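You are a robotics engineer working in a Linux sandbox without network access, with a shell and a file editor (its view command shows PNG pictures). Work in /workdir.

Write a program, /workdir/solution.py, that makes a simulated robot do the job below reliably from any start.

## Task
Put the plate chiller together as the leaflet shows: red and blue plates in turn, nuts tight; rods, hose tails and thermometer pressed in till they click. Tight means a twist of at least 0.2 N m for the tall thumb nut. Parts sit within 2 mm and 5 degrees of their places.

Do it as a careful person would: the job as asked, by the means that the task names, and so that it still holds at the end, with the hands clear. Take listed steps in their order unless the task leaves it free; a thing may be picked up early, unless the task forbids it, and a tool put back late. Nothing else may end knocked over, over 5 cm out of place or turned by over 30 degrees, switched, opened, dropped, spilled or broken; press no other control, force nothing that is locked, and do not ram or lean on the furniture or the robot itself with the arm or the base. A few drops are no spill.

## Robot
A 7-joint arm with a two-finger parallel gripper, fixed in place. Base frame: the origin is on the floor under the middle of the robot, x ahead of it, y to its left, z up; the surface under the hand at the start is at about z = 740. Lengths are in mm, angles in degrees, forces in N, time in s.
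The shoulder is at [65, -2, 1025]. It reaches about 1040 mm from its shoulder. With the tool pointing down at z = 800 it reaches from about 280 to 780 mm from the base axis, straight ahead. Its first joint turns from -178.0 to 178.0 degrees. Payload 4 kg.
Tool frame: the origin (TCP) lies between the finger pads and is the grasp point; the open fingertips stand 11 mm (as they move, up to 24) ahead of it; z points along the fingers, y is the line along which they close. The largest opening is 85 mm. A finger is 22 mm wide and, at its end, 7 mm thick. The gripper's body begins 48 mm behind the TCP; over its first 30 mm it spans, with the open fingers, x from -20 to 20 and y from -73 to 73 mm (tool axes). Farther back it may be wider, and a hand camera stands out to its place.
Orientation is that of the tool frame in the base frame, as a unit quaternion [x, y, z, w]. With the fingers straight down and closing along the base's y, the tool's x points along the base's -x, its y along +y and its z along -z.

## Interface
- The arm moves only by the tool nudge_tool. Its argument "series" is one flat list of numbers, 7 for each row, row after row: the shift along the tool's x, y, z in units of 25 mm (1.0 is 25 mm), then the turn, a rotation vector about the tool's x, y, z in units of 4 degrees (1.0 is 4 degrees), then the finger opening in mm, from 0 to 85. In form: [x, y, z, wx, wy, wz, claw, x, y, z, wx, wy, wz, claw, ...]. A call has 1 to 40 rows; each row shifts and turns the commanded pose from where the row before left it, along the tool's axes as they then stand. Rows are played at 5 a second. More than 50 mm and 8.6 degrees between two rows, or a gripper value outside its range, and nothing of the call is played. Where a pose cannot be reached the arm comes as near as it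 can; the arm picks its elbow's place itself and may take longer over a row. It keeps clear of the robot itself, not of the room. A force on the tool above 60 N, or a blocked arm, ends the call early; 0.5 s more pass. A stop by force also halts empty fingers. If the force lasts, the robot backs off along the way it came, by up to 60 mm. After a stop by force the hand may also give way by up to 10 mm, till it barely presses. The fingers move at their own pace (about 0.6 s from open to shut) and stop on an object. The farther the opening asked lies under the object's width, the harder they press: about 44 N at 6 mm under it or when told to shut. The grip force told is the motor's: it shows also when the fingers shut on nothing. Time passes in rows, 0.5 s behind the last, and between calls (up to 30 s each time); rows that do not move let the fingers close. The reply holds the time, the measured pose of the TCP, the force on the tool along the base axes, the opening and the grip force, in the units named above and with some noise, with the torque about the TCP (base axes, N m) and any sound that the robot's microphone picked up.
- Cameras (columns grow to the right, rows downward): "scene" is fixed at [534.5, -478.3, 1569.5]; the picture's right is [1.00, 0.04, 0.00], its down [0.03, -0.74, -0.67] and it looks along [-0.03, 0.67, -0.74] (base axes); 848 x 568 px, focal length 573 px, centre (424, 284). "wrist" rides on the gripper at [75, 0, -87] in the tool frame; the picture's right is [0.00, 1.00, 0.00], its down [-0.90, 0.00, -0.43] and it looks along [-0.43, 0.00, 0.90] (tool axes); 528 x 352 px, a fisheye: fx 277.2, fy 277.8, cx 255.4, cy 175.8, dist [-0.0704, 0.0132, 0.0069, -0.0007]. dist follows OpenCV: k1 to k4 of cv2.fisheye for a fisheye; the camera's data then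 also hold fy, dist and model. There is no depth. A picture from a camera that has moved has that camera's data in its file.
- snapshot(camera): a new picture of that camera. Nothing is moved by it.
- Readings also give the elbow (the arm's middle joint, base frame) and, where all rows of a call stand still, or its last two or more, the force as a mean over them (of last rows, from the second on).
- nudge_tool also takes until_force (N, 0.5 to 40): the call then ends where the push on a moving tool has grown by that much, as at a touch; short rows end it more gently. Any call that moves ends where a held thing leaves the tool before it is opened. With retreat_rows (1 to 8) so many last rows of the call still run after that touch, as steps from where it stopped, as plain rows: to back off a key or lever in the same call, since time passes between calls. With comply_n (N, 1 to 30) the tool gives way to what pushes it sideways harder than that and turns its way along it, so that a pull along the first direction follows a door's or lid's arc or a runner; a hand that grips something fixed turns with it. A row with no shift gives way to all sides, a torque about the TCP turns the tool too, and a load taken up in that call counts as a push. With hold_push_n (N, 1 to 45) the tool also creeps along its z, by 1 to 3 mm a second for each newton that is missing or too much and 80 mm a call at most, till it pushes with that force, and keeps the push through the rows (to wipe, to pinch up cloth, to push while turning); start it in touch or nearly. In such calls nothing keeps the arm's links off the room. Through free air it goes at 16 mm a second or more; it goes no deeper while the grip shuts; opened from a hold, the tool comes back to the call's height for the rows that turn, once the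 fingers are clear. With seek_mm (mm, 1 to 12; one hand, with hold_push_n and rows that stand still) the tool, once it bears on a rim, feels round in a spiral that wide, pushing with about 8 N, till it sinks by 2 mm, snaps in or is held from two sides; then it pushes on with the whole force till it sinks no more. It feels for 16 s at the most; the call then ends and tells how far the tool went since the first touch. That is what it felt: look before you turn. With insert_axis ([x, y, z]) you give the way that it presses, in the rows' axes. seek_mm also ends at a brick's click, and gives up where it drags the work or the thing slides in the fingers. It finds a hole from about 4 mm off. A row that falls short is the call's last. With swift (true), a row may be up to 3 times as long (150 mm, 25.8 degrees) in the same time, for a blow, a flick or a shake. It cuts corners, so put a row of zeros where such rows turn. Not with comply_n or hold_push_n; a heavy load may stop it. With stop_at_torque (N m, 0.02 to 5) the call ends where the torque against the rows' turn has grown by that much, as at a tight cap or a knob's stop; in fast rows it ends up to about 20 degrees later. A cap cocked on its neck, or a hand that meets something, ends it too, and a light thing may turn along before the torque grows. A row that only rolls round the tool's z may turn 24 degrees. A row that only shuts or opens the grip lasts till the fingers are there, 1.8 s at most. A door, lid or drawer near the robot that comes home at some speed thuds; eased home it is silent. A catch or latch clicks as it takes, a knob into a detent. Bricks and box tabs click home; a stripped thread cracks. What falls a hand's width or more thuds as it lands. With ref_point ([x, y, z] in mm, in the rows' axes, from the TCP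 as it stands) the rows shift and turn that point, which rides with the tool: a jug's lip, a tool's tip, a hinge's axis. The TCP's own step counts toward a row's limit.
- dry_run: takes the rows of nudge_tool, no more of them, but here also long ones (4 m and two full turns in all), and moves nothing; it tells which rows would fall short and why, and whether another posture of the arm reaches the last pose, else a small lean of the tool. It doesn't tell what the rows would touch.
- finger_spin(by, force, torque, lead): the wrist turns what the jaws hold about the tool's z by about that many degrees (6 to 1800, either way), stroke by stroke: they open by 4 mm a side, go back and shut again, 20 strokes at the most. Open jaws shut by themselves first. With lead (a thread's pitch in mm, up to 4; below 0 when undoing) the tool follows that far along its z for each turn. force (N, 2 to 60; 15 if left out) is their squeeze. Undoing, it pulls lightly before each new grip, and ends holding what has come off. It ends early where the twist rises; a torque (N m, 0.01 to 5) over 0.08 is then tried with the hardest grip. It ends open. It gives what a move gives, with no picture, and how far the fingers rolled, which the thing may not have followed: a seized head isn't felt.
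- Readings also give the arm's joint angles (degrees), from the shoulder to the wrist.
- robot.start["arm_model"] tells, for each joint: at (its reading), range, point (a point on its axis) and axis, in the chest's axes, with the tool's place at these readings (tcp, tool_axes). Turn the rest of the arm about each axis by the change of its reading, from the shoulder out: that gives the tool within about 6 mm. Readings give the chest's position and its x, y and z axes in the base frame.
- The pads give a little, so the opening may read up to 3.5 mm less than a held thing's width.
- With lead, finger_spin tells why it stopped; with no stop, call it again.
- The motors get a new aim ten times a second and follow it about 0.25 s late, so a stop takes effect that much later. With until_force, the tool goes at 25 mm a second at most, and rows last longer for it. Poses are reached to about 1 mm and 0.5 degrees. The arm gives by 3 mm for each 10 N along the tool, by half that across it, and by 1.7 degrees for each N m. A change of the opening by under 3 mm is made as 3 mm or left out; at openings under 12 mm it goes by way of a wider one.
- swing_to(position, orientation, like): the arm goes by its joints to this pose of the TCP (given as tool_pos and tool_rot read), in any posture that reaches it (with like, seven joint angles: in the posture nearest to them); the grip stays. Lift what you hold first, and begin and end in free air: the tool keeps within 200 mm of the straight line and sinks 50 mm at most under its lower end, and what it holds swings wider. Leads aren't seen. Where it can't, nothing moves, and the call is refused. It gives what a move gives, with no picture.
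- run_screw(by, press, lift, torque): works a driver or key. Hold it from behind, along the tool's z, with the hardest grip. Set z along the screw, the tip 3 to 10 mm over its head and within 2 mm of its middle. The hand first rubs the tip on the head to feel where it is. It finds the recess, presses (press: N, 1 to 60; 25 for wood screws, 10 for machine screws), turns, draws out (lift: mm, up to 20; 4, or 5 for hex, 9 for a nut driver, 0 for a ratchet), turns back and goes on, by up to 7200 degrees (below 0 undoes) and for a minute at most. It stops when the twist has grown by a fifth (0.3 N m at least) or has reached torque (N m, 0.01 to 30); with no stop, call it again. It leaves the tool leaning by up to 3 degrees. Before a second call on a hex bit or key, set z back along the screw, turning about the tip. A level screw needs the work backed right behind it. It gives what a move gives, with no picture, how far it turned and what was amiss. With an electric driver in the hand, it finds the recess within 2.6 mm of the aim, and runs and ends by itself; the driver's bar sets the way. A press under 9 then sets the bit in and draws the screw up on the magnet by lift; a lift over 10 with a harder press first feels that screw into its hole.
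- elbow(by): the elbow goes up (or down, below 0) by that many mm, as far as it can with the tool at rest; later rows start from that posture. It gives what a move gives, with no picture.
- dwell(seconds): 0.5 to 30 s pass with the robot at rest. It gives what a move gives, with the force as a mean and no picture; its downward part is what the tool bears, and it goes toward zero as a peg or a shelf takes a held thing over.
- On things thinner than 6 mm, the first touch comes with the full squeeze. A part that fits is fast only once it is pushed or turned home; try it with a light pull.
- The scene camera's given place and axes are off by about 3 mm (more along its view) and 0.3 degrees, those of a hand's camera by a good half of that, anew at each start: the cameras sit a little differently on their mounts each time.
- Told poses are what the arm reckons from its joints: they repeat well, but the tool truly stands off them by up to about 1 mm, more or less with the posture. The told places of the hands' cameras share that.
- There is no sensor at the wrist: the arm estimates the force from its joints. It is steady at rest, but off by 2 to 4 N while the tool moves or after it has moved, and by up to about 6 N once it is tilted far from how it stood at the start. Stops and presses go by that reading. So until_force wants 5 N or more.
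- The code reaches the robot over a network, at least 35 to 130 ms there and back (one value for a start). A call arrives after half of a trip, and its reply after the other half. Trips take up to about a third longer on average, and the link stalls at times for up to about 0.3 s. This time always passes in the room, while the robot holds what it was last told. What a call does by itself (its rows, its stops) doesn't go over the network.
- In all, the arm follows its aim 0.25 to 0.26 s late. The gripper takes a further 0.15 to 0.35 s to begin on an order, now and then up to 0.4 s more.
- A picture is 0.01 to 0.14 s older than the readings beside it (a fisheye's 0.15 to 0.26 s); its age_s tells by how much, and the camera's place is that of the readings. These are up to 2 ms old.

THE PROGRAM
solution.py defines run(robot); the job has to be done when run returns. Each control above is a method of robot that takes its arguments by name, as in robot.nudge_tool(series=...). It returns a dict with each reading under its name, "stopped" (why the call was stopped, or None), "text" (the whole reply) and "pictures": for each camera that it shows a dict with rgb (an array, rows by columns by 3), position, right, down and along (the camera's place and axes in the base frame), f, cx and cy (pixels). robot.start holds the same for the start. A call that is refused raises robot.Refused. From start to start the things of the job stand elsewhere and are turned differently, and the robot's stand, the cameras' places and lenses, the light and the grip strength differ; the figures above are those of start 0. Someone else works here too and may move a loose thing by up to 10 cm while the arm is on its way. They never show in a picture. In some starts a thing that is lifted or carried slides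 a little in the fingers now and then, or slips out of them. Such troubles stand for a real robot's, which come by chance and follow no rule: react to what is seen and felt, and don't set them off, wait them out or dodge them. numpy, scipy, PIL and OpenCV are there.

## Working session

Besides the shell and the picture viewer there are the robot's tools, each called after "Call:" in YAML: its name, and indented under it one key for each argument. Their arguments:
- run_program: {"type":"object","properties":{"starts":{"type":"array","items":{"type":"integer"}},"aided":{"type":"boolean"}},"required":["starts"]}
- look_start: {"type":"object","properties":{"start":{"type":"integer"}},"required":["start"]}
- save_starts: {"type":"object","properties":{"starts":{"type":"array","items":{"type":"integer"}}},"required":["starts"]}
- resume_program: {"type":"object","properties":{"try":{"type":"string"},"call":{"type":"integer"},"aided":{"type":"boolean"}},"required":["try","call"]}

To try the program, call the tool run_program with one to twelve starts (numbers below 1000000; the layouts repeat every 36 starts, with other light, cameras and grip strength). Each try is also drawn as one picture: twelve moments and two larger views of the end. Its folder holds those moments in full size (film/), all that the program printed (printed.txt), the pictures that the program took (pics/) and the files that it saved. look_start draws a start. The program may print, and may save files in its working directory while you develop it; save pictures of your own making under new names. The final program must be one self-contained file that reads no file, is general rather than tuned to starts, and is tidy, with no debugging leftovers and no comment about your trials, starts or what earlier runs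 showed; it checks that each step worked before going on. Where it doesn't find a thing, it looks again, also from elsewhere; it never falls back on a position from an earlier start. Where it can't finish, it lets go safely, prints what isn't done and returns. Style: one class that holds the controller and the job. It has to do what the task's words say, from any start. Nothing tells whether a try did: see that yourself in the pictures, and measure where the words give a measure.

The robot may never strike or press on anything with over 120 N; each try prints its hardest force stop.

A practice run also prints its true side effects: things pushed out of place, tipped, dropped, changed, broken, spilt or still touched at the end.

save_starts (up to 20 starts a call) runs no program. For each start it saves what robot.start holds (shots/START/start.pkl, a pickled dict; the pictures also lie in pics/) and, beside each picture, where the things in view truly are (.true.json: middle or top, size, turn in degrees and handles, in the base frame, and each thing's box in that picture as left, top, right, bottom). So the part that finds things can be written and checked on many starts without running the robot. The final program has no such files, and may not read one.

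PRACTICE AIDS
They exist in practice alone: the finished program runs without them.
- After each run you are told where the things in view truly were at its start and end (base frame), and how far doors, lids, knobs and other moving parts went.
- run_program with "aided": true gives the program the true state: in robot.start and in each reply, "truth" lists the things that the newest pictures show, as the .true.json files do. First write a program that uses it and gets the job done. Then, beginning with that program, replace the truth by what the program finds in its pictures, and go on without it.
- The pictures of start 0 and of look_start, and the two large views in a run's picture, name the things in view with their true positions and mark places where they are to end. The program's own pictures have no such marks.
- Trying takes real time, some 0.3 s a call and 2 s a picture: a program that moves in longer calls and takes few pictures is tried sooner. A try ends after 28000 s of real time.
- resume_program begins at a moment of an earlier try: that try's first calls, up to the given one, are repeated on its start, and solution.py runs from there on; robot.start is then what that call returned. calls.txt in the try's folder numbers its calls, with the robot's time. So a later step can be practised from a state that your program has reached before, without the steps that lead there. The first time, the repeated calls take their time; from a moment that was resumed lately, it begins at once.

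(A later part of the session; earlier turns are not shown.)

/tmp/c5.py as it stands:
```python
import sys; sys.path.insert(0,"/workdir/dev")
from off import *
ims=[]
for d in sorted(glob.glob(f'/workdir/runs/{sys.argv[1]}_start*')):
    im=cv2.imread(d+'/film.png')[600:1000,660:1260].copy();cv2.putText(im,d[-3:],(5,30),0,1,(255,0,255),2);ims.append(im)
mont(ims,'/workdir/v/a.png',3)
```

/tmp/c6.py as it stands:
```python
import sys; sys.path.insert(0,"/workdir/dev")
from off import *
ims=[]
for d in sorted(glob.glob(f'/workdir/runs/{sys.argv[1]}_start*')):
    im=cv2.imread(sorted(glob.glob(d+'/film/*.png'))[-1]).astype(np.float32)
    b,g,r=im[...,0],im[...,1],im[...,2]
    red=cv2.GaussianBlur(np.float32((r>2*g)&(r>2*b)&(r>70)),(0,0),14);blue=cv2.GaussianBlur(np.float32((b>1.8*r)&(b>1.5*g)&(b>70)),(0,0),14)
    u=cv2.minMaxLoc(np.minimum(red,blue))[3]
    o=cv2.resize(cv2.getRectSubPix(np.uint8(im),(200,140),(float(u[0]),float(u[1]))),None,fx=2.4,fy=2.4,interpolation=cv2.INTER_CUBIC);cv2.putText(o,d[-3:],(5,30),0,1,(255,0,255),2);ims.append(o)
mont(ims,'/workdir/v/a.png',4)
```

View /workdir/v/a.png

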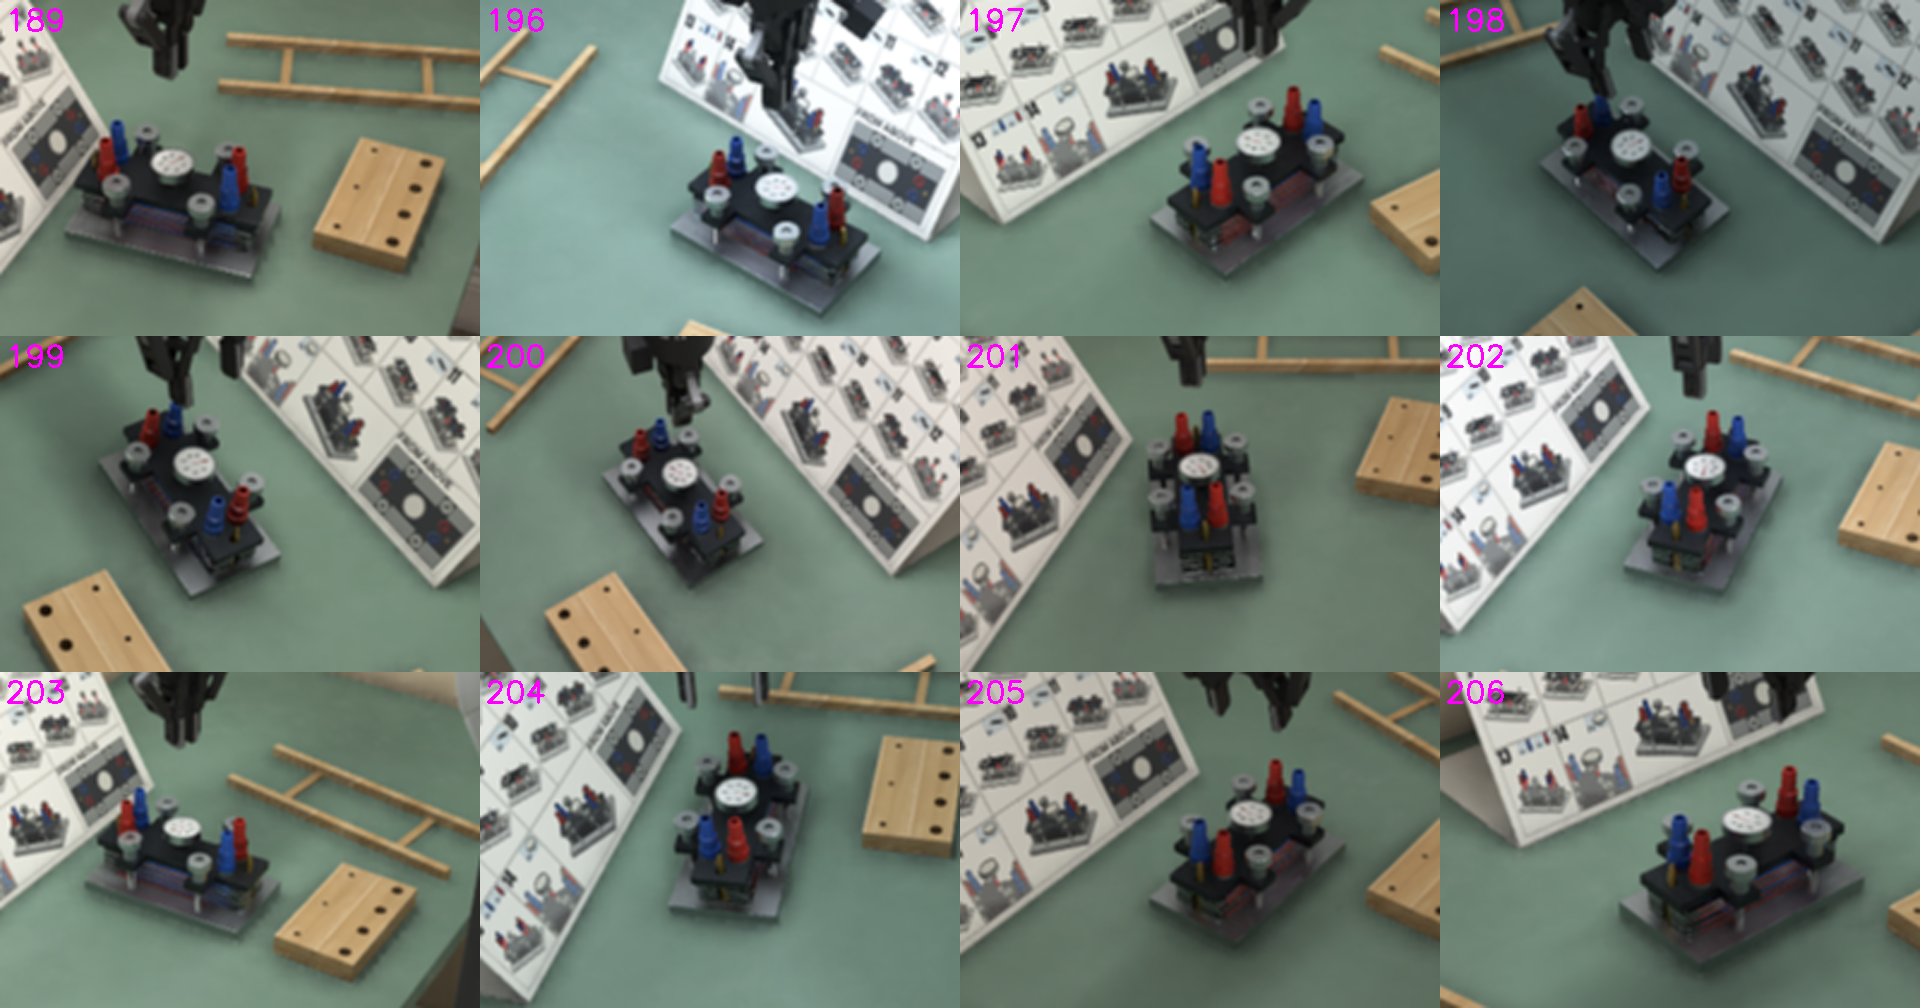

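Call:
run_program:
  starts: [207,208,209,210,211,212,213,214,215,216,217,218]

```text
start 207: the program ran to its end; ended at 1606 s after 1066 calls; force stops 0; side effects: none; picture: runs/032_start207/film.png
truly, at the start (base frame, mm): chiller base middle [474.0, 318.0, 782.0], turned -45.0 degrees; red gasket plate middle [86.0, 455.0, 756.0], turned -47.0 degrees; red gasket plate middle [149.0, 514.0, 756.0], turned -47.0 degrees; red gasket plate middle [212.0, 572.0, 756.0], turned -47.0 degrees; red gasket plate middle [275.0, 630.0, 756.0], turned -47.0 degrees; blue gasket plate middle [583.0, -66.0, 756.0], turned -36.0 degrees; blue gasket plate middle [634.0, 3.0, 756.0], turned -36.0 degrees; blue gasket plate middle [685.0, 72.0, 756.0], turned -36.0 degrees; blue gasket plate middle [736.0, 142.0, 756.0], turned -36.0 degrees; black pressure plate middle [285.0, 280.0, 754.0], turned -45.0 degrees; brass guide rod middle [422.0, 177.0, 791.0], turned -36.0 degrees; brass guide rod middle [529.0, 99.0, 791.0], turned -36.0 degrees; tall thumb nut middle [174.0, 237.0, 753.0], turned -123.0 degrees; tall thumb nut middle [368.0, 429.0, 753.0], turned 87.0 degrees; tall thumb nut middle [606.0, 226.0, 753.0], turned 138.0 degrees; tall thumb nut middle [557.0, 372.0, 753.0], turned -102.0 degrees
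truly, at the end (base frame, mm): chiller base middle [474.0, 319.0, 782.0], turned -45.0 degrees; red gasket plate middle [473.0, 319.0, 782.0], turned 135.0 degrees; red gasket plate middle [474.0, 319.0, 774.0], turned 135.0 degrees; red gasket plate middle [473.0, 318.0, 765.0], turned 135.0 degrees; red gasket plate middle [474.0, 319.0, 757.0], turned 135.0 degrees; blue gasket plate middle [473.0, 319.0, 786.0], turned -45.0 degrees; blue gasket plate middle [474.0, 319.0, 778.0], turned -45.0 degrees; blue gasket plate middle [474.0, 319.0, 770.0], turned -45.0 degrees; blue gasket plate middle [474.0, 319.0, 761.0], turned -45.0 degrees; black pressure plate middle [474.0, 320.0, 802.0], turned 135.0 degrees; brass guide rod middle [533.0, 259.0, 782.0], turned -35.0 degrees; brass guide rod middle [414.0, 378.0, 782.0], turned 5.0 degrees; tall thumb nut middle [534.0, 317.0, 812.0], turned 103.0 degrees; tall thumb nut middle [413.0, 320.0, 812.0], turned -73.0 degrees; tall thumb nut middle [475.0, 258.0, 812.0], turned 37.0 degrees; tall thumb nut middle [472.0, 379.0, 812.0], turned 117.0 degrees
The plate chiller is put together.

start 208: the program ran to its end; ended at 1732 s after 1120 calls; force stops 0; side effects: none; picture: runs/032_start208/film.png
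truly, at the start (base frame, mm): chiller base middle [510.0, 431.0, 782.0], turned -30.0 degrees; red gasket plate middle [81.0, 571.0, 756.0], turned -42.0 degrees; red gasket plate middle [139.0, 635.0, 756.0], turned -42.0 degrees; red gasket plate middle [196.0, 699.0, 756.0], turned -42.0 degrees; red gasket plate middle [253.0, 764.0, 756.0], turned -42.0 degrees; blue gasket plate middle [590.0, 71.0, 756.0], turned -37.0 degrees; blue gasket plate middle [643.0, 139.0, 756.0], turned -37.0 degrees; blue gasket plate middle [695.0, 208.0, 756.0], turned -37.0 degrees; blue gasket plate middle [747.0, 276.0, 756.0], turned -37.0 degrees; black pressure plate middle [294.0, 394.0, 754.0], turned -46.0 degrees; brass guide rod middle [410.0, 322.0, 791.0], turned -45.0 degrees; brass guide rod middle [503.0, 229.0, 791.0], turned -45.0 degrees; tall thumb nut middle [377.0, 641.0, 753.0], turned -178.0 degrees; tall thumb nut middle [153.0, 438.0, 753.0], turned 23.0 degrees; tall thumb nut middle [809.0, 378.0, 753.0], turned -37.0 degrees; tall thumb nut middle [414.0, 552.0, 753.0], turned 132.0 degrees
truly, at the end (base frame, mm): chiller base middle [510.0, 432.0, 782.0], turned -30.0 degrees; red gasket plate middle [509.0, 432.0, 782.0], turned 150.0 degrees; red gasket plate middle [509.0, 431.0, 774.0], turned 150.0 degrees; red gasket plate middle [509.0, 431.0, 757.0], turned 150.0 degrees; red gasket plate middle [510.0, 431.0, 765.0], turned 150.0 degrees; blue gasket plate middle [509.0, 431.0, 778.0], turned -30.0 degrees; blue gasket plate middle [510.0, 432.0, 761.0], turned -30.0 degrees; blue gasket plate middle [510.0, 431.0, 770.0], turned -30.0 degrees; black pressure plate middle [509.0, 432.0, 802.0], turned 150.0 degrees; brass guide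 rod middle [582.0, 389.0, 782.0], turned -50.0 degrees; brass guide rod middle [437.0, 474.0, 782.0], turned -20.0 degrees; tall thumb nut middle [527.0, 373.0, 812.0], turned 44.0 degrees; tall thumb nut middle [569.0, 446.0, 812.0], turned -101.0 degrees; tall thumb nut middle [493.0, 490.0, 812.0], turned -122.0 degrees; tall thumb nut middle [450.0, 417.0, 812.0], turned 1.0 degrees; red hose tail middle [446.0, 452.0, 824.0], turned -30.0 degrees
The plate chiller is put together.

start 209: the program ran to its end; ended at 1720 s after 1074 calls; force stops 0; side effects: none; picture: runs/032_start209/film.png
truly, at the start (base frame, mm): chiller base middle [281.0, -440.0, 782.0], turned -130.0 degrees; red gasket plate middle [458.0, -127.0, 756.0], turned -119.0 degrees; red gasket plate middle [533.0, -170.0, 756.0], turned -119.0 degrees; red gasket plate middle [608.0, -212.0, 756.0], turned -119.0 degrees; red gasket plate middle [683.0, -254.0, 756.0], turned -119.0 degrees; blue gasket plate middle [-89.0, -525.0, 756.0], turned -135.0 degrees; blue gasket plate middle [-28.0, -586.0, 756.0], turned -135.0 degrees; blue gasket plate middle [32.0, -647.0, 756.0], turned -135.0 degrees; blue gasket plate middle [93.0, -708.0, 756.0], turned -135.0 degrees; black pressure plate middle [239.0, -230.0, 754.0], turned -141.0 degrees; brass guide rod middle [134.0, -384.0, 791.0], turned -135.0 degrees; brass guide rod middle [40.0, -477.0, 791.0], turned -135.0 degrees; tall thumb nut middle [347.0, -533.0, 753.0], turned 18.0 degrees; tall thumb nut middle [401.0, -338.0, 753.0], turned -160.0 degrees; tall thumb nut middle [143.0, -517.0, 753.0], turned -64.0 degrees; tall thumb nut middle [36.0, -334.0, 753.0], turned -140.0 degrees
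truly, at the end (base frame, mm): chiller base middle [281.0, -440.0, 782.0], turned -130.0 degrees; red gasket plate middle [281.0, -440.0, 782.0], turned 50.0 degrees; red gasket plate middle [281.0, -440.0, 774.0], turned 50.0 degrees; red gasket plate middle [281.0, -440.0, 765.0], turned 50.0 degrees; red gasket plate middle [281.0, -440.0, 757.0], turned 50.0 degrees; blue gasket plate middle [281.0, -440.0, 786.0], turned -130.0 degrees; blue gasket plate middle [281.0, -440.0, 778.0], turned -130.0 degrees; blue gasket plate middle [281.0, -440.0, 770.0], turned -130.0 degrees; blue gasket plate middle [281.0, -440.0, 761.0], turned -130.0 degrees; black pressure plate middle [282.0, -440.0, 802.0], turned -130.0 degrees; brass guide rod middle [227.0, -504.0, 782.0], turned -141.0 degrees; brass guide rod middle [335.0, -376.0, 782.0], turned -100.0 degrees; tall thumb nut middle [341.0, -433.0, 812.0], turned -137.0 degrees; tall thumb nut middle [277.0, -379.0, 812.0], turned 77.0 degrees; tall thumb nut middle [220.0, -446.0, 812.0], turned -142.0 degrees; tall thumb nut middle [285.0, -501.0, 812.0], turned 112.0 degrees
The plate chiller is put together.

start 210: the program ran to its end; ended at 2165 s after 1276 calls; force stops 1, the hardest at 60 N; side effects: none; picture: runs/032_start210/film.png
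truly, at the start (base frame, mm): chiller base middle [474.0, 460.0, 782.0], turned -45.0 degrees; red gasket plate middle [151.0, 598.0, 756.0], turned -40.0 degrees; red gasket plate middle [207.0, 664.0, 756.0], turned -40.0 degrees; red gasket plate middle [263.0, 729.0, 756.0], turned -40.0 degrees; red gasket plate middle [318.0, 795.0, 756.0], turned -40.0 degrees; blue gasket plate middle [594.0, 44.0, 756.0], turned -34.0 degrees; blue gasket plate middle [642.0, 115.0, 756.0], turned -34.0 degrees; blue gasket plate middle [691.0, 186.0, 756.0], turned -34.0 degrees; blue gasket plate middle [739.0, 257.0, 756.0], turned -34.0 degrees; black pressure plate middle [290.0, 416.0, 754.0], turned -42.0 degrees; brass guide rod middle [410.0, 322.0, 791.0], turned -45.0 degrees; brass guide rod middle [503.0, 229.0, 791.0], turned -45.0 degrees; tall thumb nut middle [586.0, 351.0, 753.0], turned -12.0 degrees; tall thumb nut middle [435.0, 626.0, 753.0], turned -11.0 degrees; tall thumb nut middle [304.0, 540.0, 753.0], turned 143.0 degrees; tall thumb nut middle [572.0, 505.0, 753.0], turned 15.0 degrees
truly, at the end (base frame, mm): chiller base middle [474.0, 460.0, 782.0], turned -45.0 degrees; red gasket plate middle [474.0, 460.0, 782.0], turned -45.0 degrees; red gasket plate middle [474.0, 461.0, 757.0], turned -45.0 degrees; red gasket plate middle [473.0, 460.0, 765.0], turned -45.0 degrees; red gasket plate middle [474.0, 460.0, 774.0], turned -45.0 degrees; blue gasket plate middle [473.0, 461.0, 786.0], turned 135.0 degrees; blue gasket plate middle [473.0, 460.0, 778.0], turned 135.0 degrees; blue gasket plate middle [473.0, 460.0, 770.0], turned 135.0 degrees; blue gasket plate middle [473.0, 460.0, 761.0], turned 135.0 degrees; black pressure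 plate middle [474.0, 461.0, 802.0], turned -45.0 degrees; brass guide rod middle [533.0, 400.0, 782.0], turned -45.0 degrees; brass guide rod middle [414.0, 519.0, 782.0], turned -15.0 degrees; tall thumb nut middle [535.0, 458.0, 812.0], turned -70.0 degrees; tall thumb nut middle [475.0, 399.0, 812.0], turned -150.0 degrees; tall thumb nut middle [472.0, 521.0, 812.0], turned 96.0 degrees; tall thumb nut middle [413.0, 461.0, 812.0], turned -85.0 degrees
Trying again: the thumb nut is not where it was.
Trying again: the thumb nut slipped out of the fingers.
Trying again: the blue hose tail is not where it was.
Trying again: the thermometer slipped out of the fingers.
The plate chiller is put together.

start 211: the program ran to its end; ended at 1687 s after 1097 calls; force stops 0; side effects: none; picture: runs/032_start211/film.png
truly, at the start (base frame, mm): chiller base middle [536.0, 318.0, 782.0], turned 121.0 degrees; red gasket plate middle [211.0, 443.0, 756.0], turned -24.0 degrees; red gasket plate middle [246.0, 522.0, 756.0], turned -24.0 degrees; red gasket plate middle [281.0, 600.0, 756.0], turned -24.0 degrees; red gasket plate middle [316.0, 679.0, 756.0], turned -24.0 degrees; blue gasket plate middle [695.0, -90.0, 756.0], turned -36.0 degrees; blue gasket plate middle [745.0, -20.0, 756.0], turned -36.0 degrees; blue gasket plate middle [795.0, 50.0, 756.0], turned -36.0 degrees; blue gasket plate middle [845.0, 119.0, 756.0], turned -36.0 degrees; black pressure plate middle [310.0, 215.0, 754.0], turned -44.0 degrees; brass guide rod middle [445.0, 146.0, 791.0], turned -45.0 degrees; brass guide rod middle [539.0, 53.0, 791.0], turned -45.0 degrees; tall thumb nut middle [337.0, 325.0, 753.0], turned 21.0 degrees; tall thumb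 nut middle [447.0, 504.0, 753.0], turned -73.0 degrees; tall thumb nut middle [614.0, 152.0, 753.0], turned -99.0 degrees; tall thumb nut middle [737.0, 243.0, 753.0], turned 56.0 degrees
truly, at the end (base frame, mm): chiller base middle [536.0, 318.0, 782.0], turned 121.0 degrees; red gasket plate middle [536.0, 318.0, 782.0], turned -59.0 degrees; red gasket plate middle [536.0, 318.0, 774.0], turned -59.0 degrees; red gasket plate middle [536.0, 319.0, 765.0], turned -59.0 degrees; red gasket plate middle [536.0, 318.0, 757.0], turned -59.0 degrees; blue gasket plate middle [535.0, 319.0, 786.0], turned 121.0 degrees; blue gasket plate middle [535.0, 319.0, 778.0], turned 121.0 degrees; blue gasket plate middle [536.0, 317.0, 761.0], turned 121.0 degrees; blue gasket plate middle [535.0, 319.0, 770.0], turned 121.0 degrees; black pressure plate middle [536.0, 319.0, 802.0], turned 121.0 degrees; brass guide rod middle [492.0, 390.0, 782.0], turned 1.0 degrees; tall thumb nut middle [594.0, 302.0, 812.0], turned -109.0 degrees; tall thumb nut middle [522.0, 259.0, 812.0], turned 152.0 degrees; tall thumb nut middle [477.0, 334.0, 812.0], turned -172.0 degrees; tall thumb nut middle [549.0, 377.0, 812.0], turned -47.0 degrees; red hose tail middle [582.0, 272.0, 824.0], turned -29.0 degrees
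The plate chiller is put together.

start 212: the program ran to its end; ended at 1782 s after 1157 calls; force stops 0; side effects: none; picture: runs/032_start212/film.png
truly, at the start (base frame, mm): chiller base middle [567.0, 233.0, 782.0], turned 41.0 degrees; red gasket plate middle [149.0, 374.0, 756.0], turned -43.0 degrees; red gasket plate middle [208.0, 437.0, 756.0], turned -43.0 degrees; red gasket plate middle [267.0, 499.0, 756.0], turned -43.0 degrees; red gasket plate middle [326.0, 562.0, 756.0], turned -43.0 degrees; blue gasket plate middle [635.0, -115.0, 756.0], turned -47.0 degrees; blue gasket plate middle [698.0, -56.0, 756.0], turned -47.0 degrees; blue gasket plate middle [761.0, 3.0, 756.0], turned -47.0 degrees; blue gasket plate middle [824.0, 62.0, 756.0], turned -47.0 degrees; black pressure plate middle [340.0, 185.0, 754.0], turned -42.0 degrees; brass guide rod middle [474.0, 120.0, 791.0], turned -44.0 degrees; brass guide rod middle [569.0, 28.0, 791.0], turned -44.0 degrees; tall thumb nut middle [415.0, 391.0, 753.0], turned -95.0 degrees; tall thumb nut middle [366.0, 303.0, 753.0], turned -147.0 degrees; tall thumb nut middle [833.0, 160.0, 753.0], turned 32.0 degrees; tall thumb nut middle [467.0, 419.0, 753.0], turned -157.0 degrees
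truly, at the end (base frame, mm): chiller base middle [567.0, 233.0, 782.0], turned 41.0 degrees; red gasket plate middle [568.0, 233.0, 782.0], turned -139.0 degrees; red gasket plate middle [568.0, 234.0, 774.0], turned -139.0 degrees; red gasket plate middle [567.0, 233.0, 765.0], turned -140.0 degrees; red gasket plate middle [568.0, 234.0, 757.0], turned -139.0 degrees; blue gasket plate middle [568.0, 234.0, 786.0], turned 41.0 degrees; blue gasket plate middle [566.0, 233.0, 770.0], turned 41.0 degrees; blue gasket plate middle [566.0, 233.0, 761.0], turned 41.0 degrees; blue gasket plate middle [567.0, 234.0, 778.0], turned 41.0 degrees; black pressure plate middle [568.0, 234.0, 802.0], turned 41.0 degrees; brass guide rod middle [503.0, 179.0, 782.0], turned -30.0 degrees; brass guide rod middle [631.0, 288.0, 782.0], turned -20.0 degrees; tall thumb nut middle [573.0, 294.0, 812.0], turned 118.0 degrees; tall thumb nut middle [561.0, 173.0, 812.0], turned 56.0 degrees; tall thumb nut middle [628.0, 230.0, 812.0], turned -20.0 degrees; tall thumb nut middle [506.0, 237.0, 812.0], turned 125.0 degrees
Trying again: the red hose tail does not find its hole.
The plate chiller is put together.

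start 213: the program ran to its end; ended at 1638 s after 1100 calls; force stops 0; side effects: none; picture: runs/032_start213/film.png
truly, at the start (base frame, mm): chiller base middle [515.0, -55.0, 782.0], turned -91.0 degrees; red gasket plate middle [367.0, 285.0, 756.0], turned -81.0 degrees; red gasket plate middle [452.0, 298.0, 756.0], turned -81.0 degrees; red gasket plate middle [537.0, 310.0, 756.0], turned -81.0 degrees; red gasket plate middle [622.0, 323.0, 756.0], turned -81.0 degrees; blue gasket plate middle [412.0, -389.0, 756.0], turned -88.0 degrees; blue gasket plate middle [498.0, -386.0, 756.0], turned -88.0 degrees; blue gasket plate middle [584.0, -384.0, 756.0], turned -88.0 degrees; blue gasket plate middle [670.0, -381.0, 756.0], turned -88.0 degrees; black pressure plate middle [322.0, 23.0, 754.0], turned -88.0 degrees; brass guide rod middle [356.0, -123.0, 791.0], turned -91.0 degrees; brass guide rod middle [354.0, -255.0, 791.0], turned -91.0 degrees; tall thumb nut middle [546.0, 117.0, 753.0], turned -150.0 degrees; tall thumb nut middle [620.0, -245.0, 753.0], turned -175.0 degrees; tall thumb nut middle [485.0, 80.0, 753.0], turned 139.0 degrees; tall thumb nut middle [640.0, -63.0, 753.0], turned -102.0 degrees
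truly, at the end (base frame, mm): chiller base middle [515.0, -55.0, 782.0], turned -91.0 degrees; red gasket plate middle [515.0, -55.0, 782.0], turned 90.0 degrees; red gasket plate middle [515.0, -56.0, 774.0], turned 89.0 degrees; red gasket plate middle [514.0, -56.0, 765.0], turned 89.0 degrees; red gasket plate middle [514.0, -56.0, 757.0], turned 89.0 degrees; blue gasket plate middle [516.0, -55.0, 786.0], turned -91.0 degrees; blue gasket plate middle [515.0, -55.0, 778.0], turned -91.0 degrees; blue gasket plate middle [515.0, -56.0, 770.0], turned -91.0 degrees; blue gasket plate middle [515.0, -56.0, 761.0], turned -91.0 degrees; black pressure plate middle [516.0, -55.0, 802.0], turned 89.0 degrees; brass guide rod middle [514.0, -139.0, 782.0], turned -90.0 degrees; brass guide rod middle [516.0, 29.0, 782.0], turned -40.0 degrees; tall thumb nut middle [473.0, -11.0, 812.0], turned 96.0 degrees; tall thumb nut middle [557.0, -12.0, 812.0], turned 76.0 degrees; tall thumb nut middle [557.0, -100.0, 812.0], turned -44.0 degrees; tall thumb nut middle [473.0, -99.0, 812.0], turned 172.0 degrees
The plate chiller is put together.

start 214: the program ran to its end; ended at 1777 s after 1135 calls; force stops 0; side effects: none; picture: runs/032_start214/film.png
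truly, at the start (base frame, mm): chiller base middle [479.0, 338.0, 782.0], turned -46.0 degrees; red gasket plate middle [118.0, 463.0, 756.0], turned -46.0 degrees; red gasket plate middle [180.0, 523.0, 756.0], turned -46.0 degrees; red gasket plate middle [241.0, 583.0, 756.0], turned -46.0 degrees; red gasket plate middle [303.0, 643.0, 756.0], turned -46.0 degrees; blue gasket plate middle [671.0, 13.0, 756.0], turned -39.0 degrees; blue gasket plate middle [725.0, 80.0, 756.0], turned -39.0 degrees; blue gasket plate middle [778.0, 147.0, 756.0], turned -39.0 degrees; blue gasket plate middle [832.0, 214.0, 756.0], turned -39.0 degrees; black pressure plate middle [327.0, 298.0, 754.0], turned -44.0 degrees; brass guide rod middle [445.0, 217.0, 791.0], turned -45.0 degrees; brass guide rod middle [539.0, 123.0, 791.0], turned -45.0 degrees; tall thumb nut middle [381.0, 750.0, 753.0], turned -28.0 degrees; tall thumb nut middle [437.0, 523.0, 753.0], turned 139.0 degrees; tall thumb nut middle [593.0, 238.0, 753.0], turned -114.0 degrees; tall thumb nut middle [358.0, 481.0, 753.0], turned 103.0 degrees
truly, at the end (base frame, mm): chiller base middle [479.0, 338.0, 782.0], turned -46.0 degrees; red gasket plate middle [480.0, 339.0, 782.0], turned 134.0 degrees; red gasket plate middle [480.0, 338.0, 774.0], turned 134.0 degrees; red gasket plate middle [479.0, 338.0, 765.0], turned 134.0 degrees; red gasket plate middle [479.0, 337.0, 757.0], turned 134.0 degrees; blue gasket plate middle [480.0, 339.0, 786.0], turned -46.0 degrees; blue gasket plate middle [480.0, 339.0, 778.0], turned -46.0 degrees; blue gasket plate middle [479.0, 339.0, 761.0], turned -46.0 degrees; blue gasket plate middle [479.0, 339.0, 770.0], turned -46.0 degrees; black pressure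 plate middle [480.0, 339.0, 802.0], turned 134.0 degrees; brass guide rod middle [538.0, 278.0, 782.0], turned -46.0 degrees; brass guide rod middle [421.0, 399.0, 782.0], turned -16.0 degrees; tall thumb nut middle [479.0, 399.0, 812.0], turned 170.0 degrees; tall thumb nut middle [480.0, 278.0, 812.0], turned -9.0 degrees; tall thumb nut middle [419.0, 341.0, 812.0], turned -147.0 degrees; tall thumb nut middle [540.0, 336.0, 812.0], turned -28.0 degrees
Trying again: the red hose tail does not line up with its place.
The plate chiller is put together.

start 215: the program ran to its end; ended at 1948 s after 1183 calls; force stops 0; side effects: none; picture: runs/032_start215/film.png
truly, at the start (base frame, mm): chiller base middle [509.0, 283.0, 782.0], turned -45.0 degrees; red gasket plate middle [192.0, 407.0, 756.0], turned -25.0 degrees; red gasket plate middle [228.0, 485.0, 756.0], turned -25.0 degrees; red gasket plate middle [265.0, 563.0, 756.0], turned -25.0 degrees; red gasket plate middle [301.0, 641.0, 756.0], turned -25.0 degrees; blue gasket plate middle [616.0, -135.0, 756.0], turned -42.0 degrees; blue gasket plate middle [673.0, -71.0, 756.0], turned -42.0 degrees; blue gasket plate middle [730.0, -7.0, 756.0], turned -42.0 degrees; blue gasket plate middle [787.0, 58.0, 756.0], turned -42.0 degrees; black pressure plate middle [336.0, 238.0, 754.0], turned 131.0 degrees; brass guide rod middle [451.0, 95.0, 791.0], turned -44.0 degrees; brass guide rod middle [545.0, 3.0, 791.0], turned -44.0 degrees; tall thumb nut middle [464.0, 446.0, 753.0], turned 139.0 degrees; tall thumb nut middle [283.0, 154.0, 753.0], turned -42.0 degrees; tall thumb nut middle [720.0, 181.0, 753.0], turned 85.0 degrees; tall thumb nut middle [523.0,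 127.0, 753.0], turned -136.0 degrees
truly, at the end (base frame, mm): chiller base middle [509.0, 283.0, 782.0], turned -45.0 degrees; red gasket plate middle [509.0, 284.0, 782.0], turned 135.0 degrees; red gasket plate middle [509.0, 283.0, 774.0], turned 135.0 degrees; red gasket plate middle [508.0, 283.0, 765.0], turned 135.0 degrees; red gasket plate middle [509.0, 283.0, 757.0], turned 135.0 degrees; blue gasket plate middle [509.0, 283.0, 786.0], turned -45.0 degrees; blue gasket plate middle [509.0, 283.0, 778.0], turned -45.0 degrees; blue gasket plate middle [510.0, 283.0, 770.0], turned -45.0 degrees; blue gasket plate middle [510.0, 283.0, 761.0], turned -45.0 degrees; black pressure plate middle [509.0, 284.0, 802.0], turned -45.0 degrees; brass guide rod middle [568.0, 224.0, 782.0], turned -35.0 degrees; brass guide rod middle [450.0, 342.0, 782.0], turned -5.0 degrees; tall thumb nut middle [508.0, 344.0, 812.0], turned -170.0 degrees; tall thumb nut middle [570.0, 282.0, 812.0], turned -131.0 degrees; tall thumb nut middle [511.0, 222.0, 812.0], turned -1.0 degrees; tall thumb nut middle [448.0, 284.0, 812.0], turned 173.0 degrees
Trying again: the thumb nut is not where it was.
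Trying again: the thumb nut slipped out of the fingers.
The plate chiller is put together.

start 216: the program ran to its end; ended at 1777 s after 1112 calls; force stops 0; side effects: none; picture: runs/032_start216/film.png
truly, at the start (base frame, mm): chiller base middle [504.0, 304.0, 782.0], turned -47.0 degrees; red gasket plate middle [126.0, 368.0, 756.0], turned -51.0 degrees; red gasket plate middle [193.0, 422.0, 756.0], turned -51.0 degrees; red gasket plate middle [260.0, 475.0, 756.0], turned -51.0 degrees; red gasket plate middle [327.0, 529.0, 756.0], turned -51.0 degrees; blue gasket plate middle [599.0, -122.0, 756.0], turned -46.0 degrees; blue gasket plate middle [661.0, -63.0, 756.0], turned -46.0 degrees; blue gasket plate middle [723.0, -4.0, 756.0], turned -46.0 degrees; blue gasket plate middle [786.0, 56.0, 756.0], turned -46.0 degrees; black pressure plate middle [339.0, 243.0, 754.0], turned -56.0 degrees; brass guide rod middle [466.0, 151.0, 791.0], turned -44.0 degrees; brass guide rod middle [562.0, 61.0, 791.0], turned -44.0 degrees; tall thumb nut middle [407.0, 596.0, 753.0], turned 97.0 degrees; tall thumb nut middle [469.0, 490.0, 753.0], turned 19.0 degrees; tall thumb nut middle [461.0, -15.0, 753.0], turned 174.0 degrees; tall thumb nut middle [805.0, 205.0, 753.0], turned 76.0 degrees
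truly, at the end (base frame, mm): chiller base middle [504.0, 304.0, 782.0], turned -47.0 degrees; red gasket plate middle [504.0, 304.0, 782.0], turned 132.0 degrees; red gasket plate middle [504.0, 304.0, 774.0], turned 133.0 degrees; red gasket plate middle [504.0, 303.0, 765.0], turned 133.0 degrees; red gasket plate middle [505.0, 303.0, 757.0], turned 133.0 degrees; blue gasket plate middle [504.0, 304.0, 786.0], turned -47.0 degrees; blue gasket plate middle [504.0, 304.0, 778.0], turned -47.0 degrees; blue gasket plate middle [504.0, 303.0, 770.0], turned -47.0 degrees; blue gasket plate middle [505.0, 304.0, 761.0], turned -47.0 degrees; black pressure plate middle [505.0, 305.0, 802.0], turned 132.0 degrees; brass guide rod middle [561.0, 242.0, 782.0], turned -37.0 degrees; brass guide rod middle [448.0, 366.0, 782.0], turned 3.0 degrees; tall thumb nut middle [503.0, 243.0, 812.0], turned -37.0 degrees; tall thumb nut middle [444.0, 308.0, 812.0], turned -115.0 degrees; tall thumb nut middle [565.0, 300.0, 812.0], turned 99.0 degrees; tall thumb nut middle [506.0, 364.0, 812.0], turned -48.0 degrees
Trying again: the blue hose tail is not where it was.
The plate chiller is put together.

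start 217: the program ran to its end; ended at 1730 s after 1122 calls; force stops 0; side effects: none; picture: runs/032_start217/film.png
truly, at the start (base frame, mm): chiller base middle [403.0, 389.0, 782.0], turned -45.0 degrees; red gasket plate middle [104.0, 547.0, 756.0], turned -46.0 degrees; red gasket plate middle [166.0, 607.0, 756.0], turned -46.0 degrees; red gasket plate middle [227.0, 667.0, 756.0], turned -46.0 degrees; red gasket plate middle [289.0, 727.0, 756.0], turned -46.0 degrees; blue gasket plate middle [533.0, 44.0, 756.0], turned -64.0 degrees; blue gasket plate middle [610.0, 82.0, 756.0], turned -64.0 degrees; blue gasket plate middle [688.0, 119.0, 756.0], turned -64.0 degrees; blue gasket plate middle [765.0, 156.0, 756.0], turned -64.0 degrees; black pressure plate middle [228.0, 375.0, 754.0], turned -43.0 degrees; brass guide rod middle [342.0, 235.0, 791.0], turned -45.0 degrees; brass guide rod middle [436.0, 142.0, 791.0], turned -45.0 degrees; tall thumb nut middle [431.0, 526.0, 753.0], turned -163.0 degrees; tall thumb nut middle [599.0, 390.0, 753.0], turned -119.0 degrees; tall thumb nut middle [473.0, 189.0, 753.0], turned 60.0 degrees; tall thumb nut middle [515.0, 401.0, 753.0], turned 131.0 degrees
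truly, at the end (base frame, mm): chiller base middle [402.0, 389.0, 782.0], turned -45.0 degrees; red gasket plate middle [402.0, 389.0, 774.0], turned -45.0 degrees; red gasket plate middle [403.0, 390.0, 757.0], turned -45.0 degrees; red gasket plate middle [402.0, 390.0, 765.0], turned -45.0 degrees; blue gasket plate middle [401.0, 390.0, 786.0], turned 135.0 degrees; blue gasket plate middle [402.0, 390.0, 778.0], turned 135.0 degrees; blue gasket plate middle [402.0, 389.0, 770.0], turned 135.0 degrees; blue gasket plate middle [402.0, 390.0, 761.0], turned 135.0 degrees; black pressure plate middle [402.0, 390.0, 802.0], turned -45.0 degrees; brass guide rod middle [343.0, 449.0, 782.0], turned -8.0 degrees; tall thumb nut middle [404.0, 328.0, 812.0], turned 53.0 degrees; tall thumb nut middle [401.0, 450.0, 812.0], turned 158.0 degrees; tall thumb nut middle [463.0, 388.0, 812.0], turned -11.0 degrees; tall thumb nut middle [342.0, 391.0, 812.0], turned 60.0 degrees; red hose tail middle [458.0, 355.0, 824.0], turned 136.0 degrees; blue hose tail middle [437.0, 334.0, 824.0], turned 83.0 degrees
The plate chiller is put together.

start 218: the program ran to its end; ended at 1740 s after 1118 calls; force stops 0; side effects: none; picture: runs/032_start218/film.png
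truly, at the start (base frame, mm): chiller base middle [610.0, 90.0, 782.0], turned -90.0 degrees; red gasket plate middle [477.0, 443.0, 756.0], turned -95.0 degrees; red gasket plate middle [562.0, 436.0, 756.0], turned -95.0 degrees; red gasket plate middle [648.0, 428.0, 756.0], turned -95.0 degrees; red gasket plate middle [734.0, 421.0, 756.0], turned -95.0 degrees; blue gasket plate middle [500.0, -240.0, 756.0], turned -113.0 degrees; blue gasket plate middle [579.0, -273.0, 756.0], turned -113.0 degrees; blue gasket plate middle [659.0, -307.0, 756.0], turned -113.0 degrees; blue gasket plate middle [738.0, -340.0, 756.0], turned -113.0 degrees; black pressure plate middle [440.0, 185.0, 754.0], turned -90.0 degrees; brass guide rod middle [500.0, 28.0, 791.0], turned -92.0 degrees; brass guide rod middle [496.0, -104.0, 791.0], turned -92.0 degrees; tall thumb nut middle [386.0, 366.0, 753.0], turned 84.0 degrees; tall thumb nut middle [571.0, 224.0, 753.0], turned 124.0 degrees; tall thumb nut middle [374.0, 31.0, 753.0], turned 66.0 degrees; tall thumb nut middle [739.0, -49.0, 753.0], turned -54.0 degrees
truly, at the end (base frame, mm): chiller base middle [610.0, 90.0, 782.0], turned -90.0 degrees; red gasket plate middle [611.0, 91.0, 782.0], turned -90.0 degrees; red gasket plate middle [611.0, 91.0, 774.0], turned -90.0 degrees; red gasket plate middle [611.0, 91.0, 757.0], turned -90.0 degrees; red gasket plate middle [611.0, 91.0, 765.0], turned -90.0 degrees; blue gasket plate middle [611.0, 90.0, 786.0], turned 90.0 degrees; blue gasket plate middle [610.0, 89.0, 778.0], turned 90.0 degrees; blue gasket plate middle [610.0, 91.0, 761.0], turned 90.0 degrees; blue gasket plate middle [611.0, 90.0, 770.0], turned 90.0 degrees; black pressure plate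 middle [611.0, 91.0, 802.0], turned -90.0 degrees; brass guide rod middle [610.0, 6.0, 782.0], turned -89.0 degrees; brass guide rod middle [610.0, 174.0, 782.0], turned -60.0 degrees; tall thumb nut middle [568.0, 134.0, 812.0], turned -56.0 degrees; tall thumb nut middle [568.0, 46.0, 812.0], turned -93.0 degrees; tall thumb nut middle [652.0, 46.0, 812.0], turned -37.0 degrees; tall thumb nut middle [652.0, 134.0, 812.0], turned -140.0 degrees
The plate chiller is put together.
```

```bash
cd /workdir/dev; python3 /tmp/c5.py 032; cp ../v/a.png ../v/b.png; python3 /tmp/c6.py 032; cd ..; cmp solution.py runs/032_start218/solution.py && cmp solution.py runs/031_start189/solution.py && echo "solution.py is the one that ran"; grep -nE "open\(|pickle|truth|imwrite|import os|start [0-9]|TODO|debug" solution.py; grep -c "^class " solution.py; grep -n "print(" solution.py; grep -l slipped runs/03[12]_start*/printed.txt | wc -l; cat runs/03[12]_start*/printed.txt | sort | uniq -c | sort -rn
```

```text
solution.py is the one that ran
1
988:    def note_print(self, views):
1067:        self.note_print(views)
1075:        self.note_print(views)
1077:            print('Not seen so far:', ', '.join(missing))
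2041:                print(f'Trying again: {problem}.')
2130:            print('The plate chiller is put together.')
2132:            print(f'Stopped: {problem}. Not done:', ', '.join(name for name, _ in steps))
2136:            print(f'The hand could not be cleared: {problem}.')
6
     24 The plate chiller is put together.
      4 Trying again: the blue gasket plate is not where it was.
      3 Trying again: the thumb nut slipped out of the fingers.
      3 Trying again: the thumb nut is not where it was.
      3 Trying again: the blue hose tail is not where it was.
      2 Trying again: the red hose tail slipped out of the fingers.
      2 Trying again: the red hose tail is not where it was.
      2 Trying again: the red gasket plate slipped out of the fingers.
      1 Trying again: the thermometer slipped out of the fingers.
      1 Trying again: the red hose tail does not line up with its place.
      1 Trying again: the red hose tail does not find its hole.
      1 Trying again: the red hose tail did not click.
      1 Trying again: the pressure plate slipped out of the fingers.
      1 Trying again: the pressure plate is not where it was.
      1 Trying again: the fingers missed the blue hose tail.
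      1 Trying again: the blue gasket plate slipped out of the fingers.
```

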